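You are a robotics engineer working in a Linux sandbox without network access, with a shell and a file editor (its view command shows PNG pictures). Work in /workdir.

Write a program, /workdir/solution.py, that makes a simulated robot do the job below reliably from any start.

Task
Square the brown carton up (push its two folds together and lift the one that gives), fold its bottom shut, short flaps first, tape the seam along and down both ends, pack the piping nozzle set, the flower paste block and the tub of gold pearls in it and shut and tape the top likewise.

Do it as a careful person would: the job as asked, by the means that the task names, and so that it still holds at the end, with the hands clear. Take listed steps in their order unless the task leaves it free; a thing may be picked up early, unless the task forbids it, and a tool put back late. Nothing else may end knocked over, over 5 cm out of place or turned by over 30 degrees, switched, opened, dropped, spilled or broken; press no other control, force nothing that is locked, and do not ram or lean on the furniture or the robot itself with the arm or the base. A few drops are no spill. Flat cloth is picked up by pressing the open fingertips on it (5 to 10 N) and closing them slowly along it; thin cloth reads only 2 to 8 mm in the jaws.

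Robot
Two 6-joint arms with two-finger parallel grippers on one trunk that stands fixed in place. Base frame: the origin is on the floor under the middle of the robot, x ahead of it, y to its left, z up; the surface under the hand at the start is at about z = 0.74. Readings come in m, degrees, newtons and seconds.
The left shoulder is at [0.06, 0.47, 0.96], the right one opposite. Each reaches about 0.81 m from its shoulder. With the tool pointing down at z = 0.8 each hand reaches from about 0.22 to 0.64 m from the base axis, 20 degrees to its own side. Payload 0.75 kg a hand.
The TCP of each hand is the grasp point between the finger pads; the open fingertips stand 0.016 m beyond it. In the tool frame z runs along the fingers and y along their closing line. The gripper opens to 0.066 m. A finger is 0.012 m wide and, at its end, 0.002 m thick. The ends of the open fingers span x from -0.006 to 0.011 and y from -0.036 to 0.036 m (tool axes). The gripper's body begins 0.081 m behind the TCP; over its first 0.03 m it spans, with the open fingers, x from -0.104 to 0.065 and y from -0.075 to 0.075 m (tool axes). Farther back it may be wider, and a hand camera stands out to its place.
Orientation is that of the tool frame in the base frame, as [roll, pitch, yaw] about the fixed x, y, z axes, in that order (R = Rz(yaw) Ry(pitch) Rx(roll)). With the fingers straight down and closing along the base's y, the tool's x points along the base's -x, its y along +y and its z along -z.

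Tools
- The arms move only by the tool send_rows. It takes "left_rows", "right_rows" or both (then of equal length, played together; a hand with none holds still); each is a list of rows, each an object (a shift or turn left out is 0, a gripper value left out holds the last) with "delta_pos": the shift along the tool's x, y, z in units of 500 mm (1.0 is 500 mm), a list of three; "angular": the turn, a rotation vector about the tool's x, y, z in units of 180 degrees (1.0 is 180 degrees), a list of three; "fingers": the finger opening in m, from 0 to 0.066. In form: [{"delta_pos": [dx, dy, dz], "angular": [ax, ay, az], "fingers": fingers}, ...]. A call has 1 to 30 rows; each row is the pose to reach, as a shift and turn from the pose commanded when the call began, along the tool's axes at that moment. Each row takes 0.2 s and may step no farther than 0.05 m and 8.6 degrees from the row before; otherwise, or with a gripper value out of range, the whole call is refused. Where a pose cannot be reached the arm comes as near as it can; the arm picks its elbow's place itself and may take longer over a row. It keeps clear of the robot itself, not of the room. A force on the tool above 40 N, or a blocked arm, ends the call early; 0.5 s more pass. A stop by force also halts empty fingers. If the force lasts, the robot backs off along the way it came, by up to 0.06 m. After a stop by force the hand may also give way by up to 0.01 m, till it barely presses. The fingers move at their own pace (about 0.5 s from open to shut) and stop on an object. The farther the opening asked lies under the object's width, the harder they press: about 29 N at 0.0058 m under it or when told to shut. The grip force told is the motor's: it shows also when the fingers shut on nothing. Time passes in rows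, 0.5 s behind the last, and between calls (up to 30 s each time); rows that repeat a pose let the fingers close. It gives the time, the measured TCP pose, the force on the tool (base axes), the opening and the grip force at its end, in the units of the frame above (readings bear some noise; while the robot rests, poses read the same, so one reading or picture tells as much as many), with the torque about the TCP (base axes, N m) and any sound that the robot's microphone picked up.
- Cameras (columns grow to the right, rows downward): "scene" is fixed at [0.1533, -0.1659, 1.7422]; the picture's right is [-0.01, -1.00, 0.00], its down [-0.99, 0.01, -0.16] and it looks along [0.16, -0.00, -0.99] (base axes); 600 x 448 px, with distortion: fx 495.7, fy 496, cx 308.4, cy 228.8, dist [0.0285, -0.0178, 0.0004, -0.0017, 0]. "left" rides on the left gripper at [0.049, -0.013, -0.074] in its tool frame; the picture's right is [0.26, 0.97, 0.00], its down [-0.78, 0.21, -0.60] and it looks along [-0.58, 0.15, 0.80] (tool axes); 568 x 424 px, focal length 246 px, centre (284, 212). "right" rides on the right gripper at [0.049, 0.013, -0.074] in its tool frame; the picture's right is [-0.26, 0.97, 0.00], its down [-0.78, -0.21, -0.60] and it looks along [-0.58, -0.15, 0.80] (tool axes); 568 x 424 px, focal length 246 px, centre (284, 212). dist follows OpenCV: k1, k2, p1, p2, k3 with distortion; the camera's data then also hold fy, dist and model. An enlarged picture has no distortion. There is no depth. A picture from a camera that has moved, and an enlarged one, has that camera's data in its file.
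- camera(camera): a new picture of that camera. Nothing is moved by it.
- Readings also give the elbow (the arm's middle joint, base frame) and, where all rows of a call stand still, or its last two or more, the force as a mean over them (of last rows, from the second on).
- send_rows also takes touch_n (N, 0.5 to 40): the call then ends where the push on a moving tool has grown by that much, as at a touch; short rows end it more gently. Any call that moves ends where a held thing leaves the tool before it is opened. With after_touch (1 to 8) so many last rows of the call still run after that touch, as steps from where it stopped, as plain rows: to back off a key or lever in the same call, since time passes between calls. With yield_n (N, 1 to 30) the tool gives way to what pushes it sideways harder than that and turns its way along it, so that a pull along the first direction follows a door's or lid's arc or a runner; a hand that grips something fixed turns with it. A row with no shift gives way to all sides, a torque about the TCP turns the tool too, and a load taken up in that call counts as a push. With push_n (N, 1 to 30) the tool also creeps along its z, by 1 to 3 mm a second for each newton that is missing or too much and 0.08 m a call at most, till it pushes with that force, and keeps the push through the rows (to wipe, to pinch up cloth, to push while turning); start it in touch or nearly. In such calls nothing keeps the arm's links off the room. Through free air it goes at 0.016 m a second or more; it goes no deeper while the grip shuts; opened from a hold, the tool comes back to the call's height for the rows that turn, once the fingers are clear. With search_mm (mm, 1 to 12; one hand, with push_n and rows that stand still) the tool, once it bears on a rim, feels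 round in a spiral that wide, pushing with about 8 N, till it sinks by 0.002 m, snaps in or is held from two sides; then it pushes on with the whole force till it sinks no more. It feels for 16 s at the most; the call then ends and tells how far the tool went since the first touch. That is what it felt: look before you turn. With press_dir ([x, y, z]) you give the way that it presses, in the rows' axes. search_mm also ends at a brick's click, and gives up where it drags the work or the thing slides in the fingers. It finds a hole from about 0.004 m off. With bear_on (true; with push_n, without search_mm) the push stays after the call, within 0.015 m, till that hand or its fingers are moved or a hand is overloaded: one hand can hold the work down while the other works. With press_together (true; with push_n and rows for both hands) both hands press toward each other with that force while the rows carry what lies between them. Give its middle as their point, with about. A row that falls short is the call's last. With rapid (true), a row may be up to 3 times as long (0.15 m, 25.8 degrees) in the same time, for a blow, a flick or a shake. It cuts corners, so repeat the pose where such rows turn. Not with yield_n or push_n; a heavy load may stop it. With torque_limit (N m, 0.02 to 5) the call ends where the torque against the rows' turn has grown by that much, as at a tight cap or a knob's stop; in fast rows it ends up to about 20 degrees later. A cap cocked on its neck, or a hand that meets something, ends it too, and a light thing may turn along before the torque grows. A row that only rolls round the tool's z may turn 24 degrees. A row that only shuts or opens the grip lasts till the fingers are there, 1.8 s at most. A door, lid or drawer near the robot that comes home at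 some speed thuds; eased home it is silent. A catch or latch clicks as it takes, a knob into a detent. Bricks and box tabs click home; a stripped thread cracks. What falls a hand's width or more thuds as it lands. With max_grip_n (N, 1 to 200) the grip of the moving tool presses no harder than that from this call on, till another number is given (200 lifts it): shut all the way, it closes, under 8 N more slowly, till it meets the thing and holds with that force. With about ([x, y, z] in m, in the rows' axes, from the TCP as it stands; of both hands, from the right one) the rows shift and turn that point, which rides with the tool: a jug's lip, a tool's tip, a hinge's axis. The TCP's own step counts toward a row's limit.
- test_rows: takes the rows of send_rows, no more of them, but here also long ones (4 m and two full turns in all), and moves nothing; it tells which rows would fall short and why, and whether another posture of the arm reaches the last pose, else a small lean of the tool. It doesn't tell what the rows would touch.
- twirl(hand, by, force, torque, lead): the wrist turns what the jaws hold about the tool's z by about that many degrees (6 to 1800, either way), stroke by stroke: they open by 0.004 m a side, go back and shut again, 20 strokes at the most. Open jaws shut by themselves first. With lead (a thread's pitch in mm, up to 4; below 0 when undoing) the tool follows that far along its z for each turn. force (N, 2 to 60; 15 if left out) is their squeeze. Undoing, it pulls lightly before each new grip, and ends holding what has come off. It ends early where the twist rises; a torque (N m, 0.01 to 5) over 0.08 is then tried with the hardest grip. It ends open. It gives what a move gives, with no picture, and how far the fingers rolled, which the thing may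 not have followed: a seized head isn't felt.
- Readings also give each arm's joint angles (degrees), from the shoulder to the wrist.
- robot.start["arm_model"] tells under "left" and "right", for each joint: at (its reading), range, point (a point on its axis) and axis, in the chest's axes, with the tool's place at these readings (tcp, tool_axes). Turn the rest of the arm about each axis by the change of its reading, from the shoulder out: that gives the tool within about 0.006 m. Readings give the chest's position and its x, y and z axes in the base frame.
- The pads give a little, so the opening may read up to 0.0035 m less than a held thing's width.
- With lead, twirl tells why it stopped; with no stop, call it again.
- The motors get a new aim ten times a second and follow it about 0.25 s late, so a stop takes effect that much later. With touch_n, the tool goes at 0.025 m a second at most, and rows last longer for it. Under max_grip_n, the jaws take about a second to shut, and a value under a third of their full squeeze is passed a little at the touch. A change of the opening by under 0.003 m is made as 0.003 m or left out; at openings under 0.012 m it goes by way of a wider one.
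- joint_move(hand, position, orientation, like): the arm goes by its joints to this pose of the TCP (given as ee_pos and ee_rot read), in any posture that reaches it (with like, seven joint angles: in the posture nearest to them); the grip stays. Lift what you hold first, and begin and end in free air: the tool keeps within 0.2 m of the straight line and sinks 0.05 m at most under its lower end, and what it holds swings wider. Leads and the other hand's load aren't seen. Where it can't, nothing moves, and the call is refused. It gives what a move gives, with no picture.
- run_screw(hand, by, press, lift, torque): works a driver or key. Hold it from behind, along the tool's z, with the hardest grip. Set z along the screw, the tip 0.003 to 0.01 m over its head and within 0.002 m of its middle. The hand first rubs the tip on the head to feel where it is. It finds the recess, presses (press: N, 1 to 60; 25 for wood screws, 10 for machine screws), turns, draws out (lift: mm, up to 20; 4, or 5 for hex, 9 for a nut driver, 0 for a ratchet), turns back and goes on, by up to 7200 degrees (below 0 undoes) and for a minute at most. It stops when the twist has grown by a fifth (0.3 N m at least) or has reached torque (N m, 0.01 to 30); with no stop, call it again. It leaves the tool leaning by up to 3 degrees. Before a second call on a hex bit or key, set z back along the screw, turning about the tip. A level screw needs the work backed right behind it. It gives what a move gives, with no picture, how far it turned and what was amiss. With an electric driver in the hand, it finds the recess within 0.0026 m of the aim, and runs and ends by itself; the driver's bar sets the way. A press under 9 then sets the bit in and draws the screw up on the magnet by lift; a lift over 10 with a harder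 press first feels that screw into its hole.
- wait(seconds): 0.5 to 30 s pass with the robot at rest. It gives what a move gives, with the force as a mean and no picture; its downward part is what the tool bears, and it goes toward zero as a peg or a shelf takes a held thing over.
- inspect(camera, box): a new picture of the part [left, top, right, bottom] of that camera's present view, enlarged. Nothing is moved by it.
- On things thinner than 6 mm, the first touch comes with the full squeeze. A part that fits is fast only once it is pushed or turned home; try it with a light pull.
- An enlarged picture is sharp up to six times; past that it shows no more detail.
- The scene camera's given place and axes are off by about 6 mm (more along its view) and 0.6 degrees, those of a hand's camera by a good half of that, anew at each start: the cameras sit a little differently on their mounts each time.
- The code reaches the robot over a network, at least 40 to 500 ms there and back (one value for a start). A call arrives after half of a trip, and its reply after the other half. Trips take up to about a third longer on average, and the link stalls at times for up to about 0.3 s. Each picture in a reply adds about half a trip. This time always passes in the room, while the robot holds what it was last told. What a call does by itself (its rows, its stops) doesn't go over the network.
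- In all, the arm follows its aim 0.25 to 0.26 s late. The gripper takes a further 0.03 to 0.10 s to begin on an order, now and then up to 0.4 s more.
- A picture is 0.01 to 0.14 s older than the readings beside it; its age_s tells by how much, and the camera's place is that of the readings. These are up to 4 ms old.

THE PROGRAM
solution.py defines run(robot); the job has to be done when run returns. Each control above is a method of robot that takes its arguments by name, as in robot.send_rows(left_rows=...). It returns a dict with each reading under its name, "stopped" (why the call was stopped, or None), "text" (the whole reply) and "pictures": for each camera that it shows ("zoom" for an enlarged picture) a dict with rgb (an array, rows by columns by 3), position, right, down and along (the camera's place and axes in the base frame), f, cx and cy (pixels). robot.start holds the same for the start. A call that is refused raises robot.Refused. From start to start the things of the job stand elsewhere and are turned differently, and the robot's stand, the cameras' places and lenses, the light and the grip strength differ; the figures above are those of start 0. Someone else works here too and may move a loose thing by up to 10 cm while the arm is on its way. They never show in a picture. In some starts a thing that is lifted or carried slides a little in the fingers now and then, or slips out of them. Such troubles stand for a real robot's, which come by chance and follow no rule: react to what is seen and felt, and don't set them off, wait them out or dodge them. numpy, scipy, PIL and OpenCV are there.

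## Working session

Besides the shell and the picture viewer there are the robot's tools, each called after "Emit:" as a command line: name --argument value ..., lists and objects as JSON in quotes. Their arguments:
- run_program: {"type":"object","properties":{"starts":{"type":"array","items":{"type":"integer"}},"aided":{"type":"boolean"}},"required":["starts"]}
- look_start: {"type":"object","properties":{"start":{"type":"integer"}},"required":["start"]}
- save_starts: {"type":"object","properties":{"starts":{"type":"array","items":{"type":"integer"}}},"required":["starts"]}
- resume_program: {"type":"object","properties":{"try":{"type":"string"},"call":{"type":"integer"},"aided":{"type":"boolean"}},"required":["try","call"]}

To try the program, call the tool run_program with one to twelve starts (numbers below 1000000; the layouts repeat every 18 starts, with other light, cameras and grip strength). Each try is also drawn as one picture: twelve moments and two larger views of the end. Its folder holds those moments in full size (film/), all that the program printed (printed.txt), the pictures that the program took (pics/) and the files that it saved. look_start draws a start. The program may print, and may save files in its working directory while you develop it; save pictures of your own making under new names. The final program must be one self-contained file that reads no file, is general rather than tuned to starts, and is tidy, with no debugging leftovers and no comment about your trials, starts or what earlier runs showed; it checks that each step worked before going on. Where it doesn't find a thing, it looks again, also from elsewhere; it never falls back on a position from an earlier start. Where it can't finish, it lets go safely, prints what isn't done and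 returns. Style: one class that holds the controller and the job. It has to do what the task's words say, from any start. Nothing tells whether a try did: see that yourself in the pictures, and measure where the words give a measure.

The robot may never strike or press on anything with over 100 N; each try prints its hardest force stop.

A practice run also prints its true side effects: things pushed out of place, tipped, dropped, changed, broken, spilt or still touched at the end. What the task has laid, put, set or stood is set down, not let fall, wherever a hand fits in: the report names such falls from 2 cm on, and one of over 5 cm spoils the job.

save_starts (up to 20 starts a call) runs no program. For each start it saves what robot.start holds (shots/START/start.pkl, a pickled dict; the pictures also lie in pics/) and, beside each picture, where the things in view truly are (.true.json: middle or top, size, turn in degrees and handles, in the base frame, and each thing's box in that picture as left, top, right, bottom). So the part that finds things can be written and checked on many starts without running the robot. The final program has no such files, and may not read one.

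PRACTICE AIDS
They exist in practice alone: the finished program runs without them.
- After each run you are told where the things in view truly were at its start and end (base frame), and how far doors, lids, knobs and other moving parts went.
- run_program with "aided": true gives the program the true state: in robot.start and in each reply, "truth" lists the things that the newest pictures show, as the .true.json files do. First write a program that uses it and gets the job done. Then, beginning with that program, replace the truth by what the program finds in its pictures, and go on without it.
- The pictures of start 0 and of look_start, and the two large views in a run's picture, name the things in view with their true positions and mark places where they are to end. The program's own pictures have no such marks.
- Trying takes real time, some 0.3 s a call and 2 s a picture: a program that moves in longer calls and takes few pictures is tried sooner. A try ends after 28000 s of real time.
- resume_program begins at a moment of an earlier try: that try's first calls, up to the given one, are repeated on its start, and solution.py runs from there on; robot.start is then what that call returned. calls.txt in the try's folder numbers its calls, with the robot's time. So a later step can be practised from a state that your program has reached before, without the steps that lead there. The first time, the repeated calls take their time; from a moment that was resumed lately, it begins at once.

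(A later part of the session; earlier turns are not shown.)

View /workdir/out/m.png

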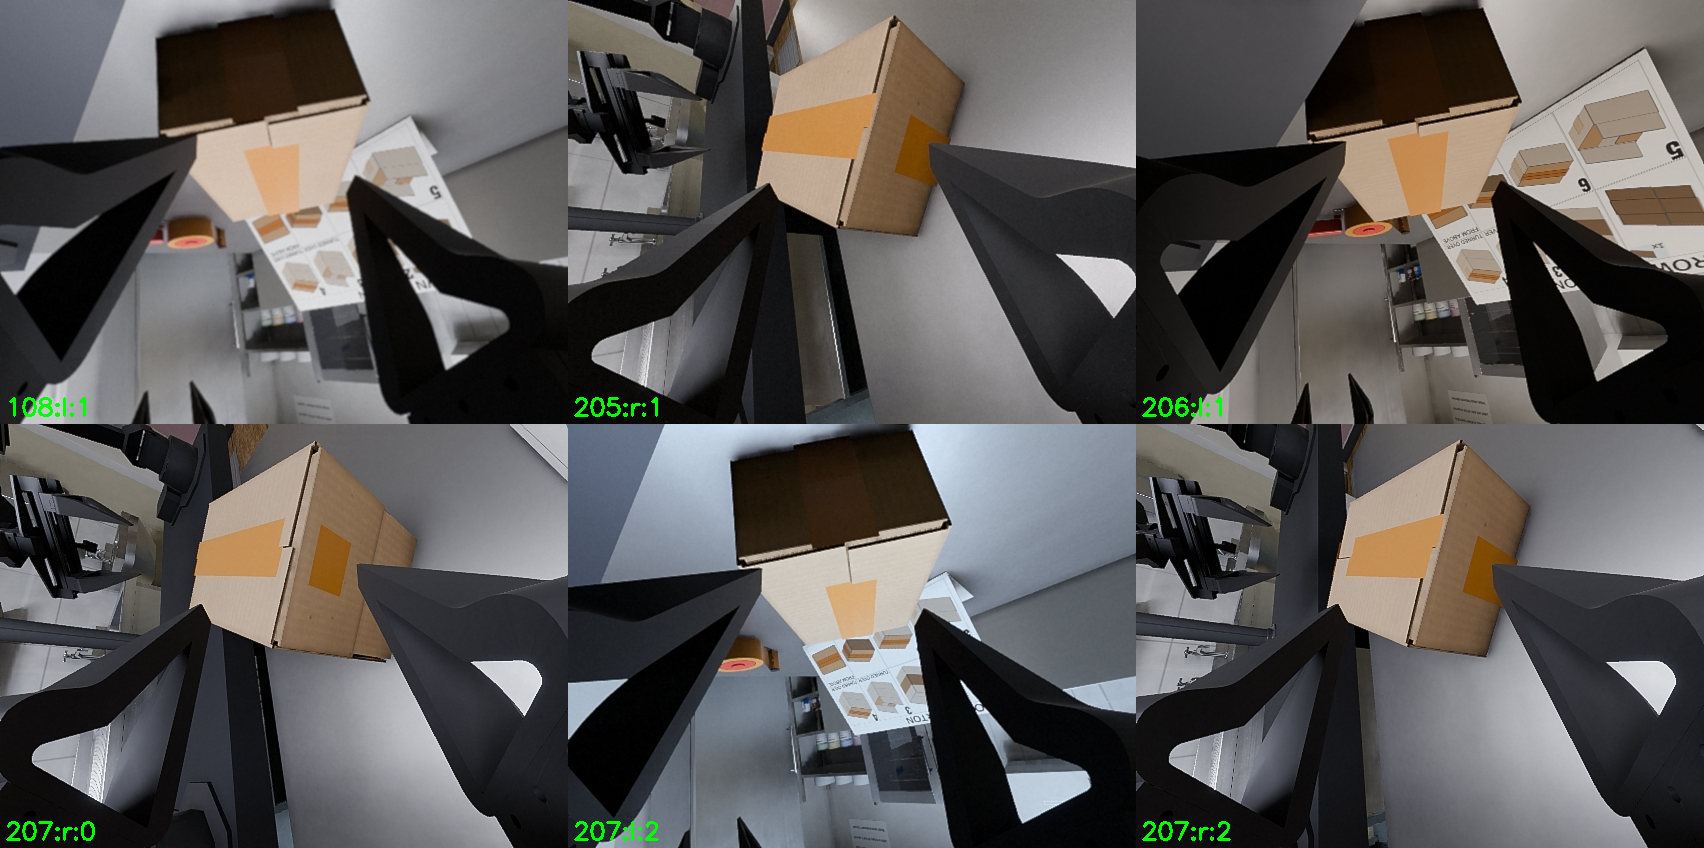

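```bash
cd /workdir; wc -l src/*; cat src/h_tape.py
```

```text
   210 src/a_geom.py
   122 src/b_things.py
   252 src/b_vision.py
    72 src/b_w_calib.py
   250 src/b_x_match.py
   277 src/c_ctrl.py
   126 src/d_survey.py
   102 src/e_items.py
   148 src/f_square.py
   148 src/g_flaps.py
   262 src/h_tape.py
    76 src/i_turn.py
    67 src/j_job.py
     4 src/z_run.py
  2116 total

    # ------------------------------------------------------------ the tape

    def take_handle(self, slant):
        """Grips the handle of the gun. Returns the hand's goal on it."""
        gun = self.hover("right", GUN, lambda place: shifted(gun_grasp(place, slant), 0.1 * Z)._replace(fingers=OPEN))
        hold = gun_grasp(gun, slant)
        self.go(right=[shifted(hold, 0.045 * Z)._replace(fingers=0.05), hold], step=0.015)
        self.grip("right", 0.0)
        self.check_handle()
        if self.home is None:
            self.home = gun
        return hold

    def check_handle(self):
        self.check_grip("right", 0.017, 0.029, "the tape gun's handle")

    def leave_handle(self, place):
        self.load["right"], self.way_down, self.places[GUN] = (0.0, ZERO), None, place
        self.grip("right", OPEN)
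        self.go(right=Goal(self.want["right"].p + 0.1 * Z, self.want["right"].R))

    def drag_gun(self, to):
        """Slides the gun over the table by its handle."""
        self.take_handle(None)
        gun = self.places[GUN]
        self.go(right=[gun_grasp(gun + k * (to - gun), None) for k in (0.25, 0.5, 0.75, 1)], step=0.012, turn=4, rest=1)
        self.check_handle()
        self.leave_handle(to)

    def ready_gun(self):
        """Sees to it that the gun lies clear of the carton's place and where the hand can lift it."""
        gun = self.places[GUN]
        to = vec(np.clip(gun[0], 0.455, 0.55), np.clip(gun[1], -0.58, -0.42), 0)
        while True:
            to[2] = bearing(outward("right", vec(*to[:2], 0))) + 22
            if leaflet_gap(self.places[LEAFLET], vec(*to[:2], GUN_LEVEL) + GUN_BODY @ spin(Z, to[2]).T) > 0.015:
                break
            to[1] -= 0.01
        if np.linalg.norm((to - gun)[:2]) > 0.015 or not -7 < gun[2] - to[2] < 20:
            self.drag_gun(to)

    def return_gun(self):
        """Leaves the gun where it was first taken."""
        for _ in range(3):
            off = self.hover("right", GUN, lambda place: shifted(gun_grasp(place, None), 0.1 * Z)._replace(fingers=OPEN)) - self.home
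            if np.linalg.norm(off[:2]) < 0.015 and abs(off[2]) < 8:
                return
            self.drag_gun(self.home)
        raise Setback("the tape gun does not get back to its place")

    def take_gun(self):
        """Lifts the gun. Returns its place and axes in the tool's."""
        self.ready_gun()
        hold, gun = self.take_handle(35), self.places[GUN]
        held = hold.R.T @ (vec(*gun[:2], GUN_LEVEL) - hold.p), hold.R.T @ spin(Z, gun[2])
        self.load["right"] = GUN_LOAD
        self.way_down = [{"right": shifted(hold, by)} for by in (0.24 * Z - 0.04 * X, 0.03 * Z, -0.004 * Z)]
        self.go(right=shifted(hold, 0.025 * Z), step=0.008, rest=2)
        self.check_handle()
        self.go(**self.way_down[0], step=0.02)
        self.check_handle()
        return held

    def gauge_gun(self, held, upright=False):
        """How the gun sits in the jaws now: by the hand's camera or, while it is upright, by the scene's."""
        p, R = self.pose("right")
        place, turn = p + R @ held[0], R @ held[1]
        if upright:
            found = fit_held(self.look("scene", place, 0.14), upright_pattern(), place, turn, vec(0.03, 0.08, 0.01, 0.003, 0.003, 0.008))
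        else:
            found = fit_held(self.look("right"), held_pattern(), place, turn, vec(0.03, 0.09, 0.05, 0.007, 0.002, 0.006))
        self.note_gun(held, (R.T @ (found[0] - p), R.T @ found[1]), found[2])
        return (R.T @ (found[0] - p), R.T @ found[1]) if found[2] > 1.5 else held

    def put_gun(self, held):
        def over(held, up):
            R = spin(Z, gun[2]) @ held[1].T
            return Goal(vec(*gun[:2], GUN_LEVEL + up) - R @ held[0], R)

        gun = self.places[GUN]
        self.go(right=shifted(over(held, 0.22), -0.04 * X), by_joints=True)
        self.go(right=over(held, 0.07), step=0.02)
        down = over(self.gauge_gun(held), 0)
        self.go(right=[shifted(down, 0.02 * Z), down, down._replace(force=-GUN_LOAD[0] * Z, at=GUN_LOAD[1])], step=0.009, rest=1)
        self.want["right"] = down
        self.leave_handle(gun)

    def hold_down(self, box, beside):
        """The left hand's press on the shut flaps: astride the seam, or beside it on the back flap."""
        if beside:
            return tip_goal(box.at(0.05, 0.056, 0.0545), axes(-Z - box.v * tand(38) - box.u * tand(20), box.u), 0.0, -14 * Z)
        return tip_goal(box.at(0.05, 0, 0.0545), axes(-Z - box.u * tand(30), box.u), OPEN, -14 * Z)

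    def roller_goal(self, seat, along, up, tilt, push=0.0, press=0.0):
        """The hand's goal that has the gun's roller over the seam's line; seat: the roller's place and the gun's axes in the tool's."""
        box = self.box
        nose, back = box.u * sind(tilt) - Z * cosd(tilt), -box.u * cosd(tilt) - Z * sind(tilt)
        R = np.column_stack([nose, back, np.cross(nose, back)]) @ seat[1].T
        return tip_goal(box.at(along, 0, up), R, None, push * box.u - press * Z, seat[0])

    def sight_roll(self, held):
        """Corrects the gun's place in the hand by where the scene's camera sees its roll, while the roller is on the flaps."""
        p, R = self.pose("right")
        place, turn = p + R @ held[0], R @ held[1]
        start = place + (self.box.centre[2] + ROLLING - (place + turn @ ROLLER)[2]) * Z
        view = self.look("scene", start, 0.12)
        seen, seen_turn, quality = fit_held(view, roll_pattern(unit((view.p - start) @ turn)), start, turn,
                                            vec(0.015, 0.015, 0.015, 0.008, 0.008, 0.012))
        off = level(seen + seen_turn @ ROLLER - place - turn @ ROLLER)
        self.note_roll(off, quality)
        return (held[0] + off @ R, held[1]) if quality > 0.8 and np.linalg.norm(off) < 0.035 else held

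    def run_tape(self, held):
        """Rolls tape up the right wall, along the seam and down the left wall, and cuts it there."""
        def spread():
            return np.clip(self.opening("right") - shut, 0, 0.003)

        def seat():
            """A push on a wall twists the handle in the jaws, and spreads them."""
            R = held[1] @ spin(Z, sense * min(4500 * spread(), 10))
            return held[0] + held[1] @ GUN_GRIP + R @ (ROLLER - GUN_GRIP), R

        def eased(full, least):
            return np.interp(spread(), (0.0008, 0.0022), (full, least))

        def roller(*where):
            return shifted(self.roller_goal(seat(), *where), aside * box.v)

        def place():
            p, R = self.pose("right")
            return np.array([box.u, box.v, Z]) @ (p + R @ seat()[0] - box.centre)

        def roll(*where, step=0.007, turn=5):
            """Steers for the seam. Returns where the roller has got to, along it and above the carton's middle."""
            nonlocal aside
            self.go(right=roller(*where), step=step, turn=turn)
            aside = np.clip(aside - 0.3 * place()[1], -0.012, 0.012)
            self.gunshow(where, box, seat())
            return place()[::2]

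        def touch(along, up, tilt, way):
            self.feel(way, 0.06, right=roller(along, up, tilt))
            return place()[::2]

        def follow_swing():
            """The gun may swing between the pads; the hand's camera tells by how much."""
            nonlocal held, seen
            before, seen = seen, self.gauge_gun(seen)
            R = held[1] @ about_y(turn_between(before[1], seen[1])[1])
            held = held[0] + (held[1] - R) @ GUN_GRIP, R

        box, wall, top = self.box, HALF_LENGTH + CARD + 0.012, ROLLING
        sense, shut, aside = 0, self.opening("right"), 0.0
        self.go(right=roller(-0.14, 0.085, 24), by_joints=True, turn=6, rest=1)
        self.check_handle()
        seen = self.gauge_gun(held)
        if np.linalg.norm(seen[0] + seen[1] @ GUN_GRIP) > 0.017:
            self.put_gun(seen)
            raise Setback("the tape gun has slid in the jaws")
        held = self.gauge_gun(seen, upright=True) if self.overhead else seen
        shut = self.opening("right")
        lean = next((tilt for tilt in (30, 26, 22, 18) if stretch("right", *roller(-wall - 0.01, 0.065, tilt)[:2]) < 0.57), 15)
        self.go(right=[roller(-wall - 0.022, 0.04, lean - 2), roller(-wall - 0.02, 0.004, lean)], step=0.015)

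        sense = 1
        first = touch(-wall - 0.016, 0.004, lean, box.u)[0]
        for push in (3, 4.5, 5.5):
            along, up = roll(first, 0.004, lean, push)
        climb = [along]
        for aim in np.arange(0.018, top + 0.04, 0.008):
            along, up = roll(first, aim, lean, 5.5 if up < top - 0.03 else 3.5)
            if along > np.median(climb) + 0.011:
                break
            climb.append(along)
        else:
            raise Setback("the roller does not get over the edge")
        sense = 0
        top = touch(first + 0.028, max(up, top + 0.008), lean - 2, -Z)[1]
        along, top = roll(first + 0.03, top, lean - 3, 0, 5)
        self.expect(top > LONG_HINGE - 0.004, "the roller slid off the edge")
        along, top = roll(along + 0.004, top, lean - 6, 2, 8)
        along, top = roll(-0.04, top, 8, 1.5, 8)
        roll(-0.04, top, 8, 0, 8)

        beside = self.hold_down(box, True)
        self.go(left=[Goal(self.want["left"].p + 0.02 * Z, self.want["left"].R), shifted(beside._replace(force=ZERO), 0.025 * Z)], step=0.02)
        self.go(left=beside, step=0.01)
        for along, tilt in ((-0.025, -12), (-0.012, -34), (0, -55)):
            top = roll(along, top, tilt, 0.5, 7.5)[1]
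        follow_swing()
        if self.overhead:
            held = self.sight_roll(held)
        for along in (0.025, 0.045, 0.065):
            top = roll(along, top, -55, 0.5, eased(7, 5.5))[1]
        brim = top + 0.008 + 8 * spread()                   # the same height, once the handle has twisted back
        for aim in np.r_[0.08, np.arange(0.092, 0.165, 0.006)]:
            along, up = roll(aim, top - np.clip(aim - 0.112, 0, 0.016), -55, 0, 5.5)
            if up < top - 0.013:
                break
        else:
            raise Setback("the roller does not get over the far edge")

        last, sense = roll(along, brim - 0.03, -55)[0], -1
        follow_swing()
        aside += 0.004
        for _ in range(8):
            along, last = last, roll(last, brim - 0.03, -55, -4)[0]
            if along - last < 0.003:
                break
        for down in np.linspace(0.031, 0.076, 6):
            last = min(last, roll(last, brim - down, -55, -eased(4.5, 3))[0] + 0.002)
        self.heard = ""
        for tilt in (-45, -38, -31, -24):
            roll(last, brim - down, tilt, -eased(4, 3), turn=3)
            if "snap" in self.heard:
                break
        sense = 0
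        self.go(right=[roller(0.145, 0.01, -30), roller(0.15, 0.1, -25), roller(0.05, 0.15, -15), roller(-0.1, 0.15, 5)], step=0.022)
        return held

    def check_tape(self):
        """Looks at each end of the carton with a hand's camera."""
        box, bare = self.box, []
        for hand, aside, roll in (("left", 0.0, 25), ("right", -0.06, 230)):
            m = SIDE[hand]
            camera, target = box.at(0.245 * m, aside, 0.17), box.at(0.09 * m, 0, 0.045)
            R = axes(target - camera, axes(target - camera, -Z) @ heading(roll)) @ spin(Y, 17)
            self.go(**{hand: Goal(camera - R @ vec(0.049, 0, -0.074), R, OPEN)}, by_joints=True, rest=1)
            view = self.look(hand)
            seam = [box.at(m * along, 0, LONG_HINGE + CARD) for along in np.arange(0, 0.1, 0.012)]
            end = [box.at(m * (HALF_LENGTH + CARD), 0, up) for up in (0.043, 0.036, 0.029, 0.022)]
            self.note_tape(hand, tape_contrast(view, np.array(seam), box.v), tape_contrast(view, end[0] - np.outer(np.arange(8) * 0.008, Z), box.v))
            bare.append(np.sum(tape_contrast(view, np.array(seam + end), box.v) < 0.08))
        self.view_carton(*HANDS)
        self.expect(max(bare) < 2, "the tape does not cover the seam and both ends")

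    def lift_off(self):
        """Takes the left hand off the shut flaps."""
        if self.want["left"].force.any():
            p, R = self.pose("left")
            self.go(left=[Goal(p + 0.03 * Z, R), Goal(p + 0.08 * Z + 0.04 * self.box.u, R)])
        self.view_carton(*HANDS)

    def tape_seam(self):
        pressing = self.opening("left") > OPEN / 2 and self.want["left"].force.any()
        if not (pressing and self.view_carton("right").near(self.spot("taping"), 0.04, 13)):
            self.lift_off()
            if not self.box.near(self.spot("taping"), 0.03, 12):
                self.carry(self.spot("taping"))
                self.view_carton(*HANDS)
            self.press_shut()
            self.view_carton("right")
        self.put_gun(self.run_tape(self.take_gun()))
        self.lift_off()
        self.check_tape()

    def seal(self):
        """Shuts the carton's upper end and tapes it."""
        self.attempt(self.shut, tries=4)
        self.mark("shut")
        self.attempt(self.tape_seam, tries=4, hands=["right"])
```

```bash
cd /workdir; cat src/b_x_match.py; cat /tmp/v1.py; cat tools/heldchk.py
```

```text
# ---------------------------------------------------------------- the look of the things

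# In a thing's own axes: its edges (points, each with the direction across it), and its patches
# (paint, weight, and points, each with the direction from which it counts); the first patch has to be there.
Pattern = namedtuple("Pattern", "edges patches")


def line(a, b, count=8):
    """Points along a level edge, each with the direction to its right."""
    points = np.linspace(a, b, 2 * count + 1)[1::2]
    return np.stack([points, np.tile(unit(np.cross(np.subtract(b, a), Z)), (count, 1))], 1)


def ring(centre, radius, count=24):
    across = np.array([heading(a) for a in np.linspace(0, 360, count, endpoint=False)])
    return np.stack([centre + radius * across, across], 1)


def on_top(points):
    return np.stack([points, np.tile(Z, (len(points), 1))], 1)


def spots(xs, ys, z):
    return on_top(np.array(list(product(xs, ys, [z]))))


def behind(rim, gap):
    """Points outside a top's rim; they count where the thing's own side does not show."""
    return np.stack([rim[:, 0] + gap * rim[:, 1], -rim[:, 1]], 1)


def packet_pattern(name, paint):
    """A packet with a white label under a coloured band."""
    x, y, z = vec(*SIZES[name][:3]) * (0.5, 0.5, 1)
    corners, along = [(-x, -y, z), (x, -y, z), (x, y, z), (-x, y, z)], np.linspace(-0.036, 0.036, 7)
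    rim = np.vstack([line(corners[k - 1], corners[k]) for k in range(4)])
    return Pattern(np.vstack([rim, line((-x, 0.0133, z), (x, 0.0133, z))]), [
        (paint, 1.0, spots(along, (0.017, 0.022), z)), (paint, -1.0, spots(along, (-0.017, -0.005, 0.008), z)),
        (paint, -2.0, behind(rim[::2], 0.005)), ("print", 0.8, spots(along[2:5] * 1.3, (-0.005, 0.006), z)),
        ("white", 0.3, spots(along[[0, 1, 5, 6]], (-0.02, 0.008), z))])


def leaflet_pattern():
    """Brown drawings on a white board that leans back; from the middle of its foot."""
    sides = [line((k, 0, 0), (k, 0.305, 0), 12) for k in (-0.21, 0.21)] + [line((-0.21, k, 0), (0.21, k, 0), 16) for k in (0.004, 0.305)]
    drawings = np.vstack([spots((x - 0.03, x, x + 0.03), (y - 0.01, y + 0.01), 0) for x, y in (
        (-0.145, 0.192), (-0.05, 0.192), (0.155, 0.235), (-0.05, 0.085), (0.052, 0.07), (0.155, 0.055), (0.155, 0.08))])
    margins, lean = spots(np.linspace(-0.09, 0.19, 10), (0.018, 0.125), 0), spin(X, 90 - LEAFLET_LEAN).T
    return Pattern(np.vstack(sides) @ lean, [("brown", 1.0, drawings @ lean), ("brown", -1.0, margins @ lean), ("white", 0.3, margins @ lean)])


def gun_pattern():
    """From the foot of the roll's axis: the orange roll round its red hub, the roller and the red handle."""
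    top, (x, y, z) = 0.055 * Z, HANDLE_TOP + (GUN_LEVEL - TABLE) * Z
    sides = [line((x - 0.06, y + k, z), (x + 0.06, y + k, z), 16) for k in (-0.011, 0.011)]
    roll, handle = on_top(ring(top, 0.046, 16)[:, 0]), np.linspace(x - 0.058, x + 0.058, 10)
    return Pattern(np.vstack([ring(top, 0.054), ring(top, 0.0375), ring(ROLLER + top, 0.012, 12)] + sides), [
        ("red", 0.4, on_top(ring(top, 0.026, 12)[:, 0])), ("gold", 0.3, roll), ("red", -0.3, roll), ("red", 0.6, spots(handle, (y,), z)),
        ("red", -0.6, behind(np.vstack([sides[0], line((x + 0.06, y + 0.011, z), (x - 0.06, y + 0.011, z), 16)])[::2], 0.005))])


def tub_pattern():
    """A gold lid; under it a gold band, a white label and the pearls."""
    lid, band = ring(0.064 * Z, 0.0235), np.vstack([ring(z * Z, 0.0235) for z in (0.056, 0.042)])
    return Pattern(lid, [("gold", 0.7, on_top(ring(0.064 * Z, 0.015, 12)[:, 0])), ("gold", -1.5, behind(lid, 0.005)), ("gold", 1.5, band)])


def toppled_pattern():
    """The tub on its side, its lid towards x."""
    def hoops(xs, way=None):
        outs = [vec(0, sind(a), cosd(a)) for a in (-48, -24, 0, 24, 48)]
        return np.array([(x * X + 0.024 * (Z + out), out if way is None else way) for x in xs for out in outs])

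    sides = np.vstack([line((-0.032, -0.024, 0.024), (0.032, -0.024, 0.024)), line((0.032, 0.024, 0.024), (-0.032, 0.024, 0.024))])
    around = np.vstack([behind(sides, 0.007)[:, 0], spots((-0.042, 0.042), (-0.012, 0, 0.012), 0.04)[:, 0]])
    return Pattern(np.vstack([sides, hoops((-0.032, -0.018, 0.002, 0.032), X)]), [
        ("gold", 1.0, hoops((0.006, 0.014, 0.024, 0.029))), ("gold", -0.8, hoops((-0.014, -0.008, -0.002))),
        ("gold", 0.7, hoops((-0.028, -0.022))), ("gold", -1.0, on_top(around))])


PATTERNS = {NOZZLES: packet_pattern(NOZZLES, "blue"), PASTE: packet_pattern(PASTE, "pink"), TUB: tub_pattern(), TOPPLED: toppled_pattern(),
            GUN: gun_pattern(), LEAFLET: leaflet_pattern()}
SURE = {NOZZLES: 1.5, PASTE: 1.5, TUB: 1.3, GUN: 1.4, LEAFLET: 1.25}   # the likeness from which a thing counts as found

# Where to seek a thing: the hand on its side, bounds of x and y, its bearings, and places for that hand's camera to look at.
Where = namedtuple("Where", "hand low high bearings sights")
LEFT_SIGHTS = (0.42, 0.14), (0.3, 0.03), (0.56, 0.05), (0.48, 0.32), (0.28, 0.26)
WHERE = {GUN: Where("right", (0.25, -0.72), (0.68, -0.2), range(-50, 71, 10), ((0.44, -0.47), (0.42, -0.33), (0.45, -0.62))),
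         LEAFLET: Where("right", (0.42, -0.42), (0.82, 0.1), range(-110, -69, 5), ((0.58, -0.15), (0.58, -0.28), (0.58, -0.02))),
         **{kind: Where("left", (0.17, -0.12), (0.74, 0.5), range(0, 360, 15), LEFT_SIGHTS) for kind in SIZES}}


class Sighting(namedtuple("Sighting", "place likeness kind")):
    """Where a picture shows a thing (x, y, bearing), how like it that looks, and which way up it is."""

    def near(self, place, distance, degrees):
        turned = 0 if self.kind == TUB else abs(wrap(self.place[2] - place[2], 180))
        return np.linalg.norm((self.place - place)[:2]) < distance and turned < degrees


def sight_of(name, place, anew=False):
    """A pose from which a hand's camera would see this thing well, if it lay at this place; anew, from farther back, against glare."""
    hand, point = WHERE[name].hand, vec(*place[:2], TABLE)
    if name == LEAFLET:
        return looking_at(hand, point + vec(0.06, 0, 0.11), -8, 60, 138, 0.42)
    height, standoff = (1.1, 0.14) if name == GUN else (1.04, 0.06)
    return overlooking(hand, point, height, min(standoff + 0.2 * anew, np.linalg.norm(level(point - shoulder(hand))) - 0.16))


def paints(view, distance):
    """For each paint, how surely each pixel shows it; and the channels in which edges are sought."""
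    def ramp(value, low, high):
        return np.clip((value - low) / (high - low), 0, 1)

    light, warm, green = colours(view)
    lit, stroke = ramp(light, 0.1, 0.3), max(1.0, 0.002 * view.f[0] / distance)
    thin = cv2.morphologyEx(np.log(light), cv2.MORPH_BLACKHAT, np.ones((2 * int(1.5 * stroke + 0.5) + 1,) * 2, np.uint8))
    faded = np.interp(light / np.percentile(light, 99.5), (0.68, 0.93), (1, 2.1))   # bright colours look pale
    maps = {"blue": ramp(-warm * faded, 0.1, 0.35) * lit,
            "pink": ramp(-green * faded, 0.06, 0.2) * ramp(warm, -0.15, -0.05) * ramp(-warm, -0.55, -0.35) * lit,
            "gold": ramp(warm * faded, 0.05, 0.45) * ramp((green - 0.1 * warm) * faded, -0.05, 0.08) * lit,
            "orange": ramp(warm, 0.45, 0.9) * ramp(green, -0.1, 0.05) * lit,
            "red": ramp(warm * faded, 0.15, 0.4) * ramp(-green * faded, 0.1, 0.3),
            "print": ramp(cv2.GaussianBlur(np.minimum(thin, 0.3), (0, 0), stroke), 0.02, 0.07) * ramp(-np.hypot(warm, green), -0.25, -0.1) * lit,
            "brown": ramp(warm, 0.05, 0.17),
            "dark": ramp(-light, -0.6, -0.3),
            "white": ramp(light, 0.6, 1.0) * ramp(-np.hypot(warm, green), -0.25, -0.1),
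            "edge": np.dstack([np.log(light + 0.15), warm * lit, 0.7 * green * lit])}
    hidden = cv2.dilate((~view.rgb.any(2)).astype(np.uint8), np.ones((5, 5), np.uint8)) > 0
    for image in maps.values():
        image[hidden] = np.nan
    return {name: image.astype(np.float32) for name, image in maps.items()}


def likeness(view, maps, pattern, places, turns, width=None):
    """How well the pattern agrees with the picture at each of these poses; with edges of this width, if any."""
    def values(image, points):
        pixels = project(view, places[:, None] + points @ turns.transpose(0, 2, 1))
        return np.concatenate([sample(image, pixels[k:k + 30000]) for k in range(0, len(pixels), 30000)])

    parts, camera = [], np.einsum("kij,ki->kj", turns, view.p - places)
    for paint, weight, patch in pattern.patches:
        counts = camera @ patch[:, 1].T > (patch[:, 0] * patch[:, 1]).sum(1)
        parts.append((counts * np.nan_to_num(weight * values(maps[paint], patch[:, 0]), nan=min(0, 0.2 * weight))).mean(1))
    if width:
        points, across = pattern.edges[:, 0], pattern.edges[:, 1] * width
        step = np.linalg.norm(values(maps["edge"], points + across) - values(maps["edge"], points - across), axis=2)
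        parts.append(1.5 * np.nan_to_num(step / (step + 0.2), nan=0.3).mean(1))
    return sum(parts) * np.minimum(1, 0.55 + parts[0] / pattern.patches[0][1])


def climb(score, x, spread, rounds=12):
    """Seeks the best parameters near x; score(parameters, coarseness) rates many at once."""
    dice, cloud = np.random.default_rng(0), np.diag(np.square(spread))
    for coarseness in np.geomspace(1, 0.25, rounds):
        tried = dice.multivariate_normal(x, cloud, 60 * len(x))
        best = tried[np.argsort(-score(tried, coarseness))[:10 * len(x)]]
        x, cloud = best.mean(0), 0.3 * cloud + 0.7 * (best - x).T @ (best - x) / len(best)
    return x, score(x[None], 0.25)[0]


def screened(camera, feet, leaflet, box):
    """Which of these places on the table lie behind the leaflet, or are hidden by the standing carton."""
    along, behind_it, _ = ((feet - vec(*leaflet[:2], TABLE)) @ spin(Z, leaflet[2])).T
    hidden = (np.abs(along) < 0.2) & (behind_it > -0.01)
    for share in np.linspace(0, 0.9, 25) if box else ():
        hidden |= (np.abs((feet + share * (camera - feet) - box.centre) @ np.c_[box.u, box.v, Z]) < (0.11, 0.08, 0.128)).all(1)
    return hidden


def find_pattern(view, kind, low, high, *screens):
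    """Where a thing of this kind lies between these bounds of x and y, and how like it that looks."""
    maps, pattern = paints(view, view.p[2] - TABLE), PATTERNS[kind]
    grain = 0.012 if kind == LEAFLET else 0.006

    def feet(x):
        return np.c_[x[:, :2], np.full(len(x), TABLE)]

    def score(x, coarseness=None):
        turns = Rotation.from_rotvec(np.radians(x[:, 2:]) * Z).as_matrix()
        return likeness(view, maps, pattern, feet(x), turns, coarseness and 0.7 * grain * coarseness)

    bearings = [0] if kind == TUB else WHERE[kind].bearings
    grid = np.array(list(product(np.arange(low[0], high[0], grain), np.arange(low[1], high[1], grain), bearings)))
    rough, found = score(grid), []
    if screens:
        rough[screened(view.p, feet(grid), *screens)] = -9
    for _ in range(4):
        x = grid[rough.argmax()]
        found.append(Sighting(*climb(score, x, vec(0.7 * grain, 0.7 * grain, 5)), kind))
        rough[(np.abs(grid - x) < (2.5 * grain, 2.5 * grain, 25)).all(1)] = -9
    return max(found, key=lambda sighting: sighting.likeness)


def held_pattern():
    """What the hand's camera sees of the gun in the jaws: the near side of the roll, and the handle."""
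    top, (x, y, z) = 0.026 * Z, HANDLE_TOP
    rim, hub, foot = (ring(*r, 72) for r in ((top, 0.054), (top, 0.0375), (top - 0.05 * Z, 0.054)))
    left, right = line((x + 0.06, y + 0.0102, z - 0.001), (x, y + 0.0102, z - 0.001), 16), line((x, y - 0.011, z - 0.004), (x + 0.06, y - 0.011, z - 0.004), 16)
    end = line((x + 0.0645, y - 0.007, z - 0.0015), (x + 0.0645, y + 0.007, z - 0.0015), 6)
    face, core = on_top(ring(top, 0.046, 72)[31:48, 0]), on_top(ring(top, 0.033, 72)[34:45, 0])
    return Pattern(np.vstack([rim[30:48], hub[32:46], foot[30:40], left, right, end]), [
        ("red", 0.5, spots(np.linspace(x, x + 0.061, 10), (y - 0.007, y + 0.007), z)), ("red", 0.3, core), ("red", -0.3, face), ("gold", 0.3, face),
        ("red", 0.3, spots((x + 0.062,), (y - 0.005, y, y + 0.005), z)), ("red", -0.4, spots((x + 0.069, x + 0.073), (y - 0.005, y, y + 0.005), z))])


def strip(points, zs, way):
    return np.array([(point + z * Z, way) for point in points for z in zs])


def roll_pattern(sight):
    """The gun's roll, seen about edge-on from this direction."""
    def arc(radius, half):
        return [radius * heading(bearing(sight) + a) for a in np.linspace(-half, half, 13)]

    across, face = (-0.018, -0.006, 0.007, 0.02), sight[2] > 0.12
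    ends = [strip([0.054 * heading(bearing(sight) + a)], across, heading(bearing(sight) + a)) for a in (-90, 90)]
    hub = [ring(0.026 * Z, 0.0375, 14)] if face else []
    return Pattern(np.vstack([strip(arc(0.054, 70), (-0.024, 0.026), Z), *ends, *hub]), [
        ("orange", 1.0, strip(arc(0.054, 70), across, sight)), ("orange", -0.5, strip(arc(0.054, 50), (-0.03,), sight)),
        ("red", 0.5, on_top(ring(0.026 * Z, 0.028, 12)[:, 0])) if face else ("orange", -0.5, strip(arc(0.054, 50), (0.036,), sight))])


def upright_pattern():
    """The gun nose down, seen edge-on from its front: handle, roll, the run of tape, roller and side plate."""
    front, roll = heading(235), [0.054 * heading(a) for a in range(240, 316, 10)]
    run, roller = np.linspace((0.075, -0.035, 0), ROLLER, 6), [ROLLER + 0.012 * heading(a) for a in (265, 285)]
    handle, across = np.linspace((-0.18, -0.0385, 0), (-0.125, -0.0385, 0), 6), (-0.016, -0.005, 0.007, 0.018)
    ends = [strip([centre + radius * heading(325)], across, heading(325)) for centre, radius in ((ZERO, 0.054), (ROLLER, 0.012))]
    return Pattern(np.vstack([strip([*roll, *run, *roller], (-0.024, 0.026), Z), strip(run, (-0.03,), Z), strip(handle, (-0.016, 0.018), Z), *ends]), [
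        ("gold", 0.6, strip(roll[2:], across, front)), ("gold", 0.3, strip(roller, across, front)), ("gold", -0.3, strip(roll[2:], (0.032,), front)),
        ("red", 0.5, strip(handle, (-0.011, 0.013), front)), ("red", -0.4, strip(handle, (-0.021, 0.024), front)),
        ("dark", 0.4, strip(run, (-0.027,), front)), ("dark", -0.3, strip(run[1:], (-0.019, 0.02), front))])


def fit_held(view, pattern, place, R, spread):
    """The pose of the gun in the jaws and how like it that looks; spread: how far it may be turned and shifted."""
    maps = paints(view, np.linalg.norm(place - view.p))

    def poses(x):
        turns = R @ Rotation.from_rotvec(x[:, :3]).as_matrix()
        return place + (GUN_GRIP + x[:, 3:]) @ R.T - turns @ GUN_GRIP, turns

    def score(x, coarseness):
        return likeness(view, maps, pattern, *poses(x), 0.004 * coarseness ** 1.3) - 0.01 * np.square(x / spread).sum(1)

    seeds = np.random.default_rng(0).normal(0, 1.2 * spread, (3000, 6))
    x, quality = max((climb(score, seed, 0.5 * spread, 16) for seed in seeds[np.argsort(-score(seeds, 1))[:4]]), key=lambda found: found[1])
    return *(a[0] for a in poses(x[None])), quality
def held_pattern():
    def wall(bearings, zs, radius=0.054):
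        return on_top(np.array([radius * heading(a) + z * Z for a in bearings for z in zs]))
    top, (x, y, z) = 0.026 * Z, HANDLE_TOP
    rim, hub, foot = (ring(*r, 72) for r in ((top, 0.054), (top, 0.0375), (top - 0.05 * Z, 0.054)))
    left, right = line((x + 0.06, y + 0.0102, z - 0.001), (x, y + 0.0102, z - 0.001), 16), line((x, y - 0.011, z - 0.004), (x + 0.06, y - 0.011, z - 0.004), 16)
    end = line((x + 0.0645, y - 0.007, z - 0.0015), (x + 0.0645, y + 0.007, z - 0.0015), 6)
    flanks = [strip([0.054 * heading(a)], np.linspace(-0.02, 0.02, 8), heading(a)) for a in (140, 262)]
    face, core = on_top(ring(top, 0.046, 72)[31:48, 0]), on_top(ring(top, 0.033, 72)[34:45, 0])
    return Pattern(np.vstack([rim[30:50], hub[30:48], foot[29:40], *flanks, left, right, end]), [
        ("red", 0.5, spots(np.linspace(x, x + 0.061, 10), (y - 0.007, y + 0.007), z)), ("red", 0.3, core), ("red", -0.3, face), ("gold", 0.3, face),
        ("red", 0.3, spots((x + 0.062,), (y - 0.005, y, y + 0.005), z)), ("red", -0.4, spots((x + 0.069, x + 0.073), (y - 0.005, y, y + 0.005), z)),
        ("gold", 0.6, wall(range(150, 195, 8), (-0.019, -0.008))), ("gold", -0.5, np.vstack([wall(range(145, 175, 6), (-0.033,)), wall((140,), (-0.02, -0.01, 0, 0.01, 0.02), 0.06)]))])
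SAG0=12
exec(open('/workdir/tools/heldset.py').read())
if len(sys.argv)>1 and sys.argv[1]!='-': exec(open(sys.argv[1]).read())
SPREAD=globals().get('SPREAD',vec(0.03,0.09,0.05,0.007,0.002,0.006)); SAG0=globals().get('SAG0',0); FIRST=globals().get('FIRST',SPREAD)
def grip(h): return NOM[1].T@(h[0]+h[1]@GUN_GRIP)
def chains():
    C=[]
    for d in D:
        run,n=d[0].split(':'); n=int(n)
        if C and C[-1][-1][0].split(':')[0]==run and n-int(C[-1][-1][0].split(':')[1])<50 and not(len(C[-1])>=4) and not (len(C[-1])==1 and abs(d[5]-C[-1][0][5])<2e-4 and run=='074_31'): C[-1].append(d)
        else: C.append([d])
    return C
def one(ch):
    R0=NOM[1]@spin(Y,SAG0); h=(NOM[0]+(NOM[1]-R0)@GUN_GRIP,R0); o=[]
    for k,d in enumerate(ch):
        v,(p,R)=gview(d); f=fit_held(v,held_pattern(),p+R@h[0],R@h[1],SPREAD if k else FIRST)
        h=R.T@(f[0]-p),R.T@f[1]; t=d[4]
        o.append((d[0],k,f[2],rel(h)-rel(t),t[1].T@(h[0]+h[1]@ROLLER-t[0]-t[1]@ROLLER),grip(h),grip(t),rel(t)))
    return o
C=chains()[::int(sys.argv[2]) if len(sys.argv)>2 else 1]
with Pool(2) as P: Q=P.map(one,C)
F=[c[0] for c in Q]; A=[q for c in Q for q in c]
print(len(C),'chains; first: roller err mean',mm(np.mean([q[4] for q in F],0)),'sd',mm(np.std([q[4] for q in F],0)),'rot mean',np.mean([q[3] for q in F],0).round(1),'sd',np.std([q[3] for q in F],0).round(1))
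dy=[(c[k][0]+'*'*(k==3),c[k][3][1]-c[0][3][1],c[k][2]) for c in Q for k in range(1,len(c))]
print('swing err pct',np.percentile([abs(x[1]) for x in dy],[50,80,90,95,100]).round(1),'q pct',np.percentile([q[2] for q in A],[0,5,25,50]).round(2))
print('bad swing',*['%s %.0f q%.1f'%x for x in dy if abs(x[1])>4.5],sep=' | ')
print('bad first',*[f'{q[0]} {mm(q[4])} q{q[2]:.1f} g{mm(q[5])} true{mm(q[6])}' for q in F if abs(q[4][2]-np.median([q[4][2] for q in F]))>0.014],sep=' | ')
pickle.dump(Q,open('/workdir/out/heldQ.pkl','wb'))
```

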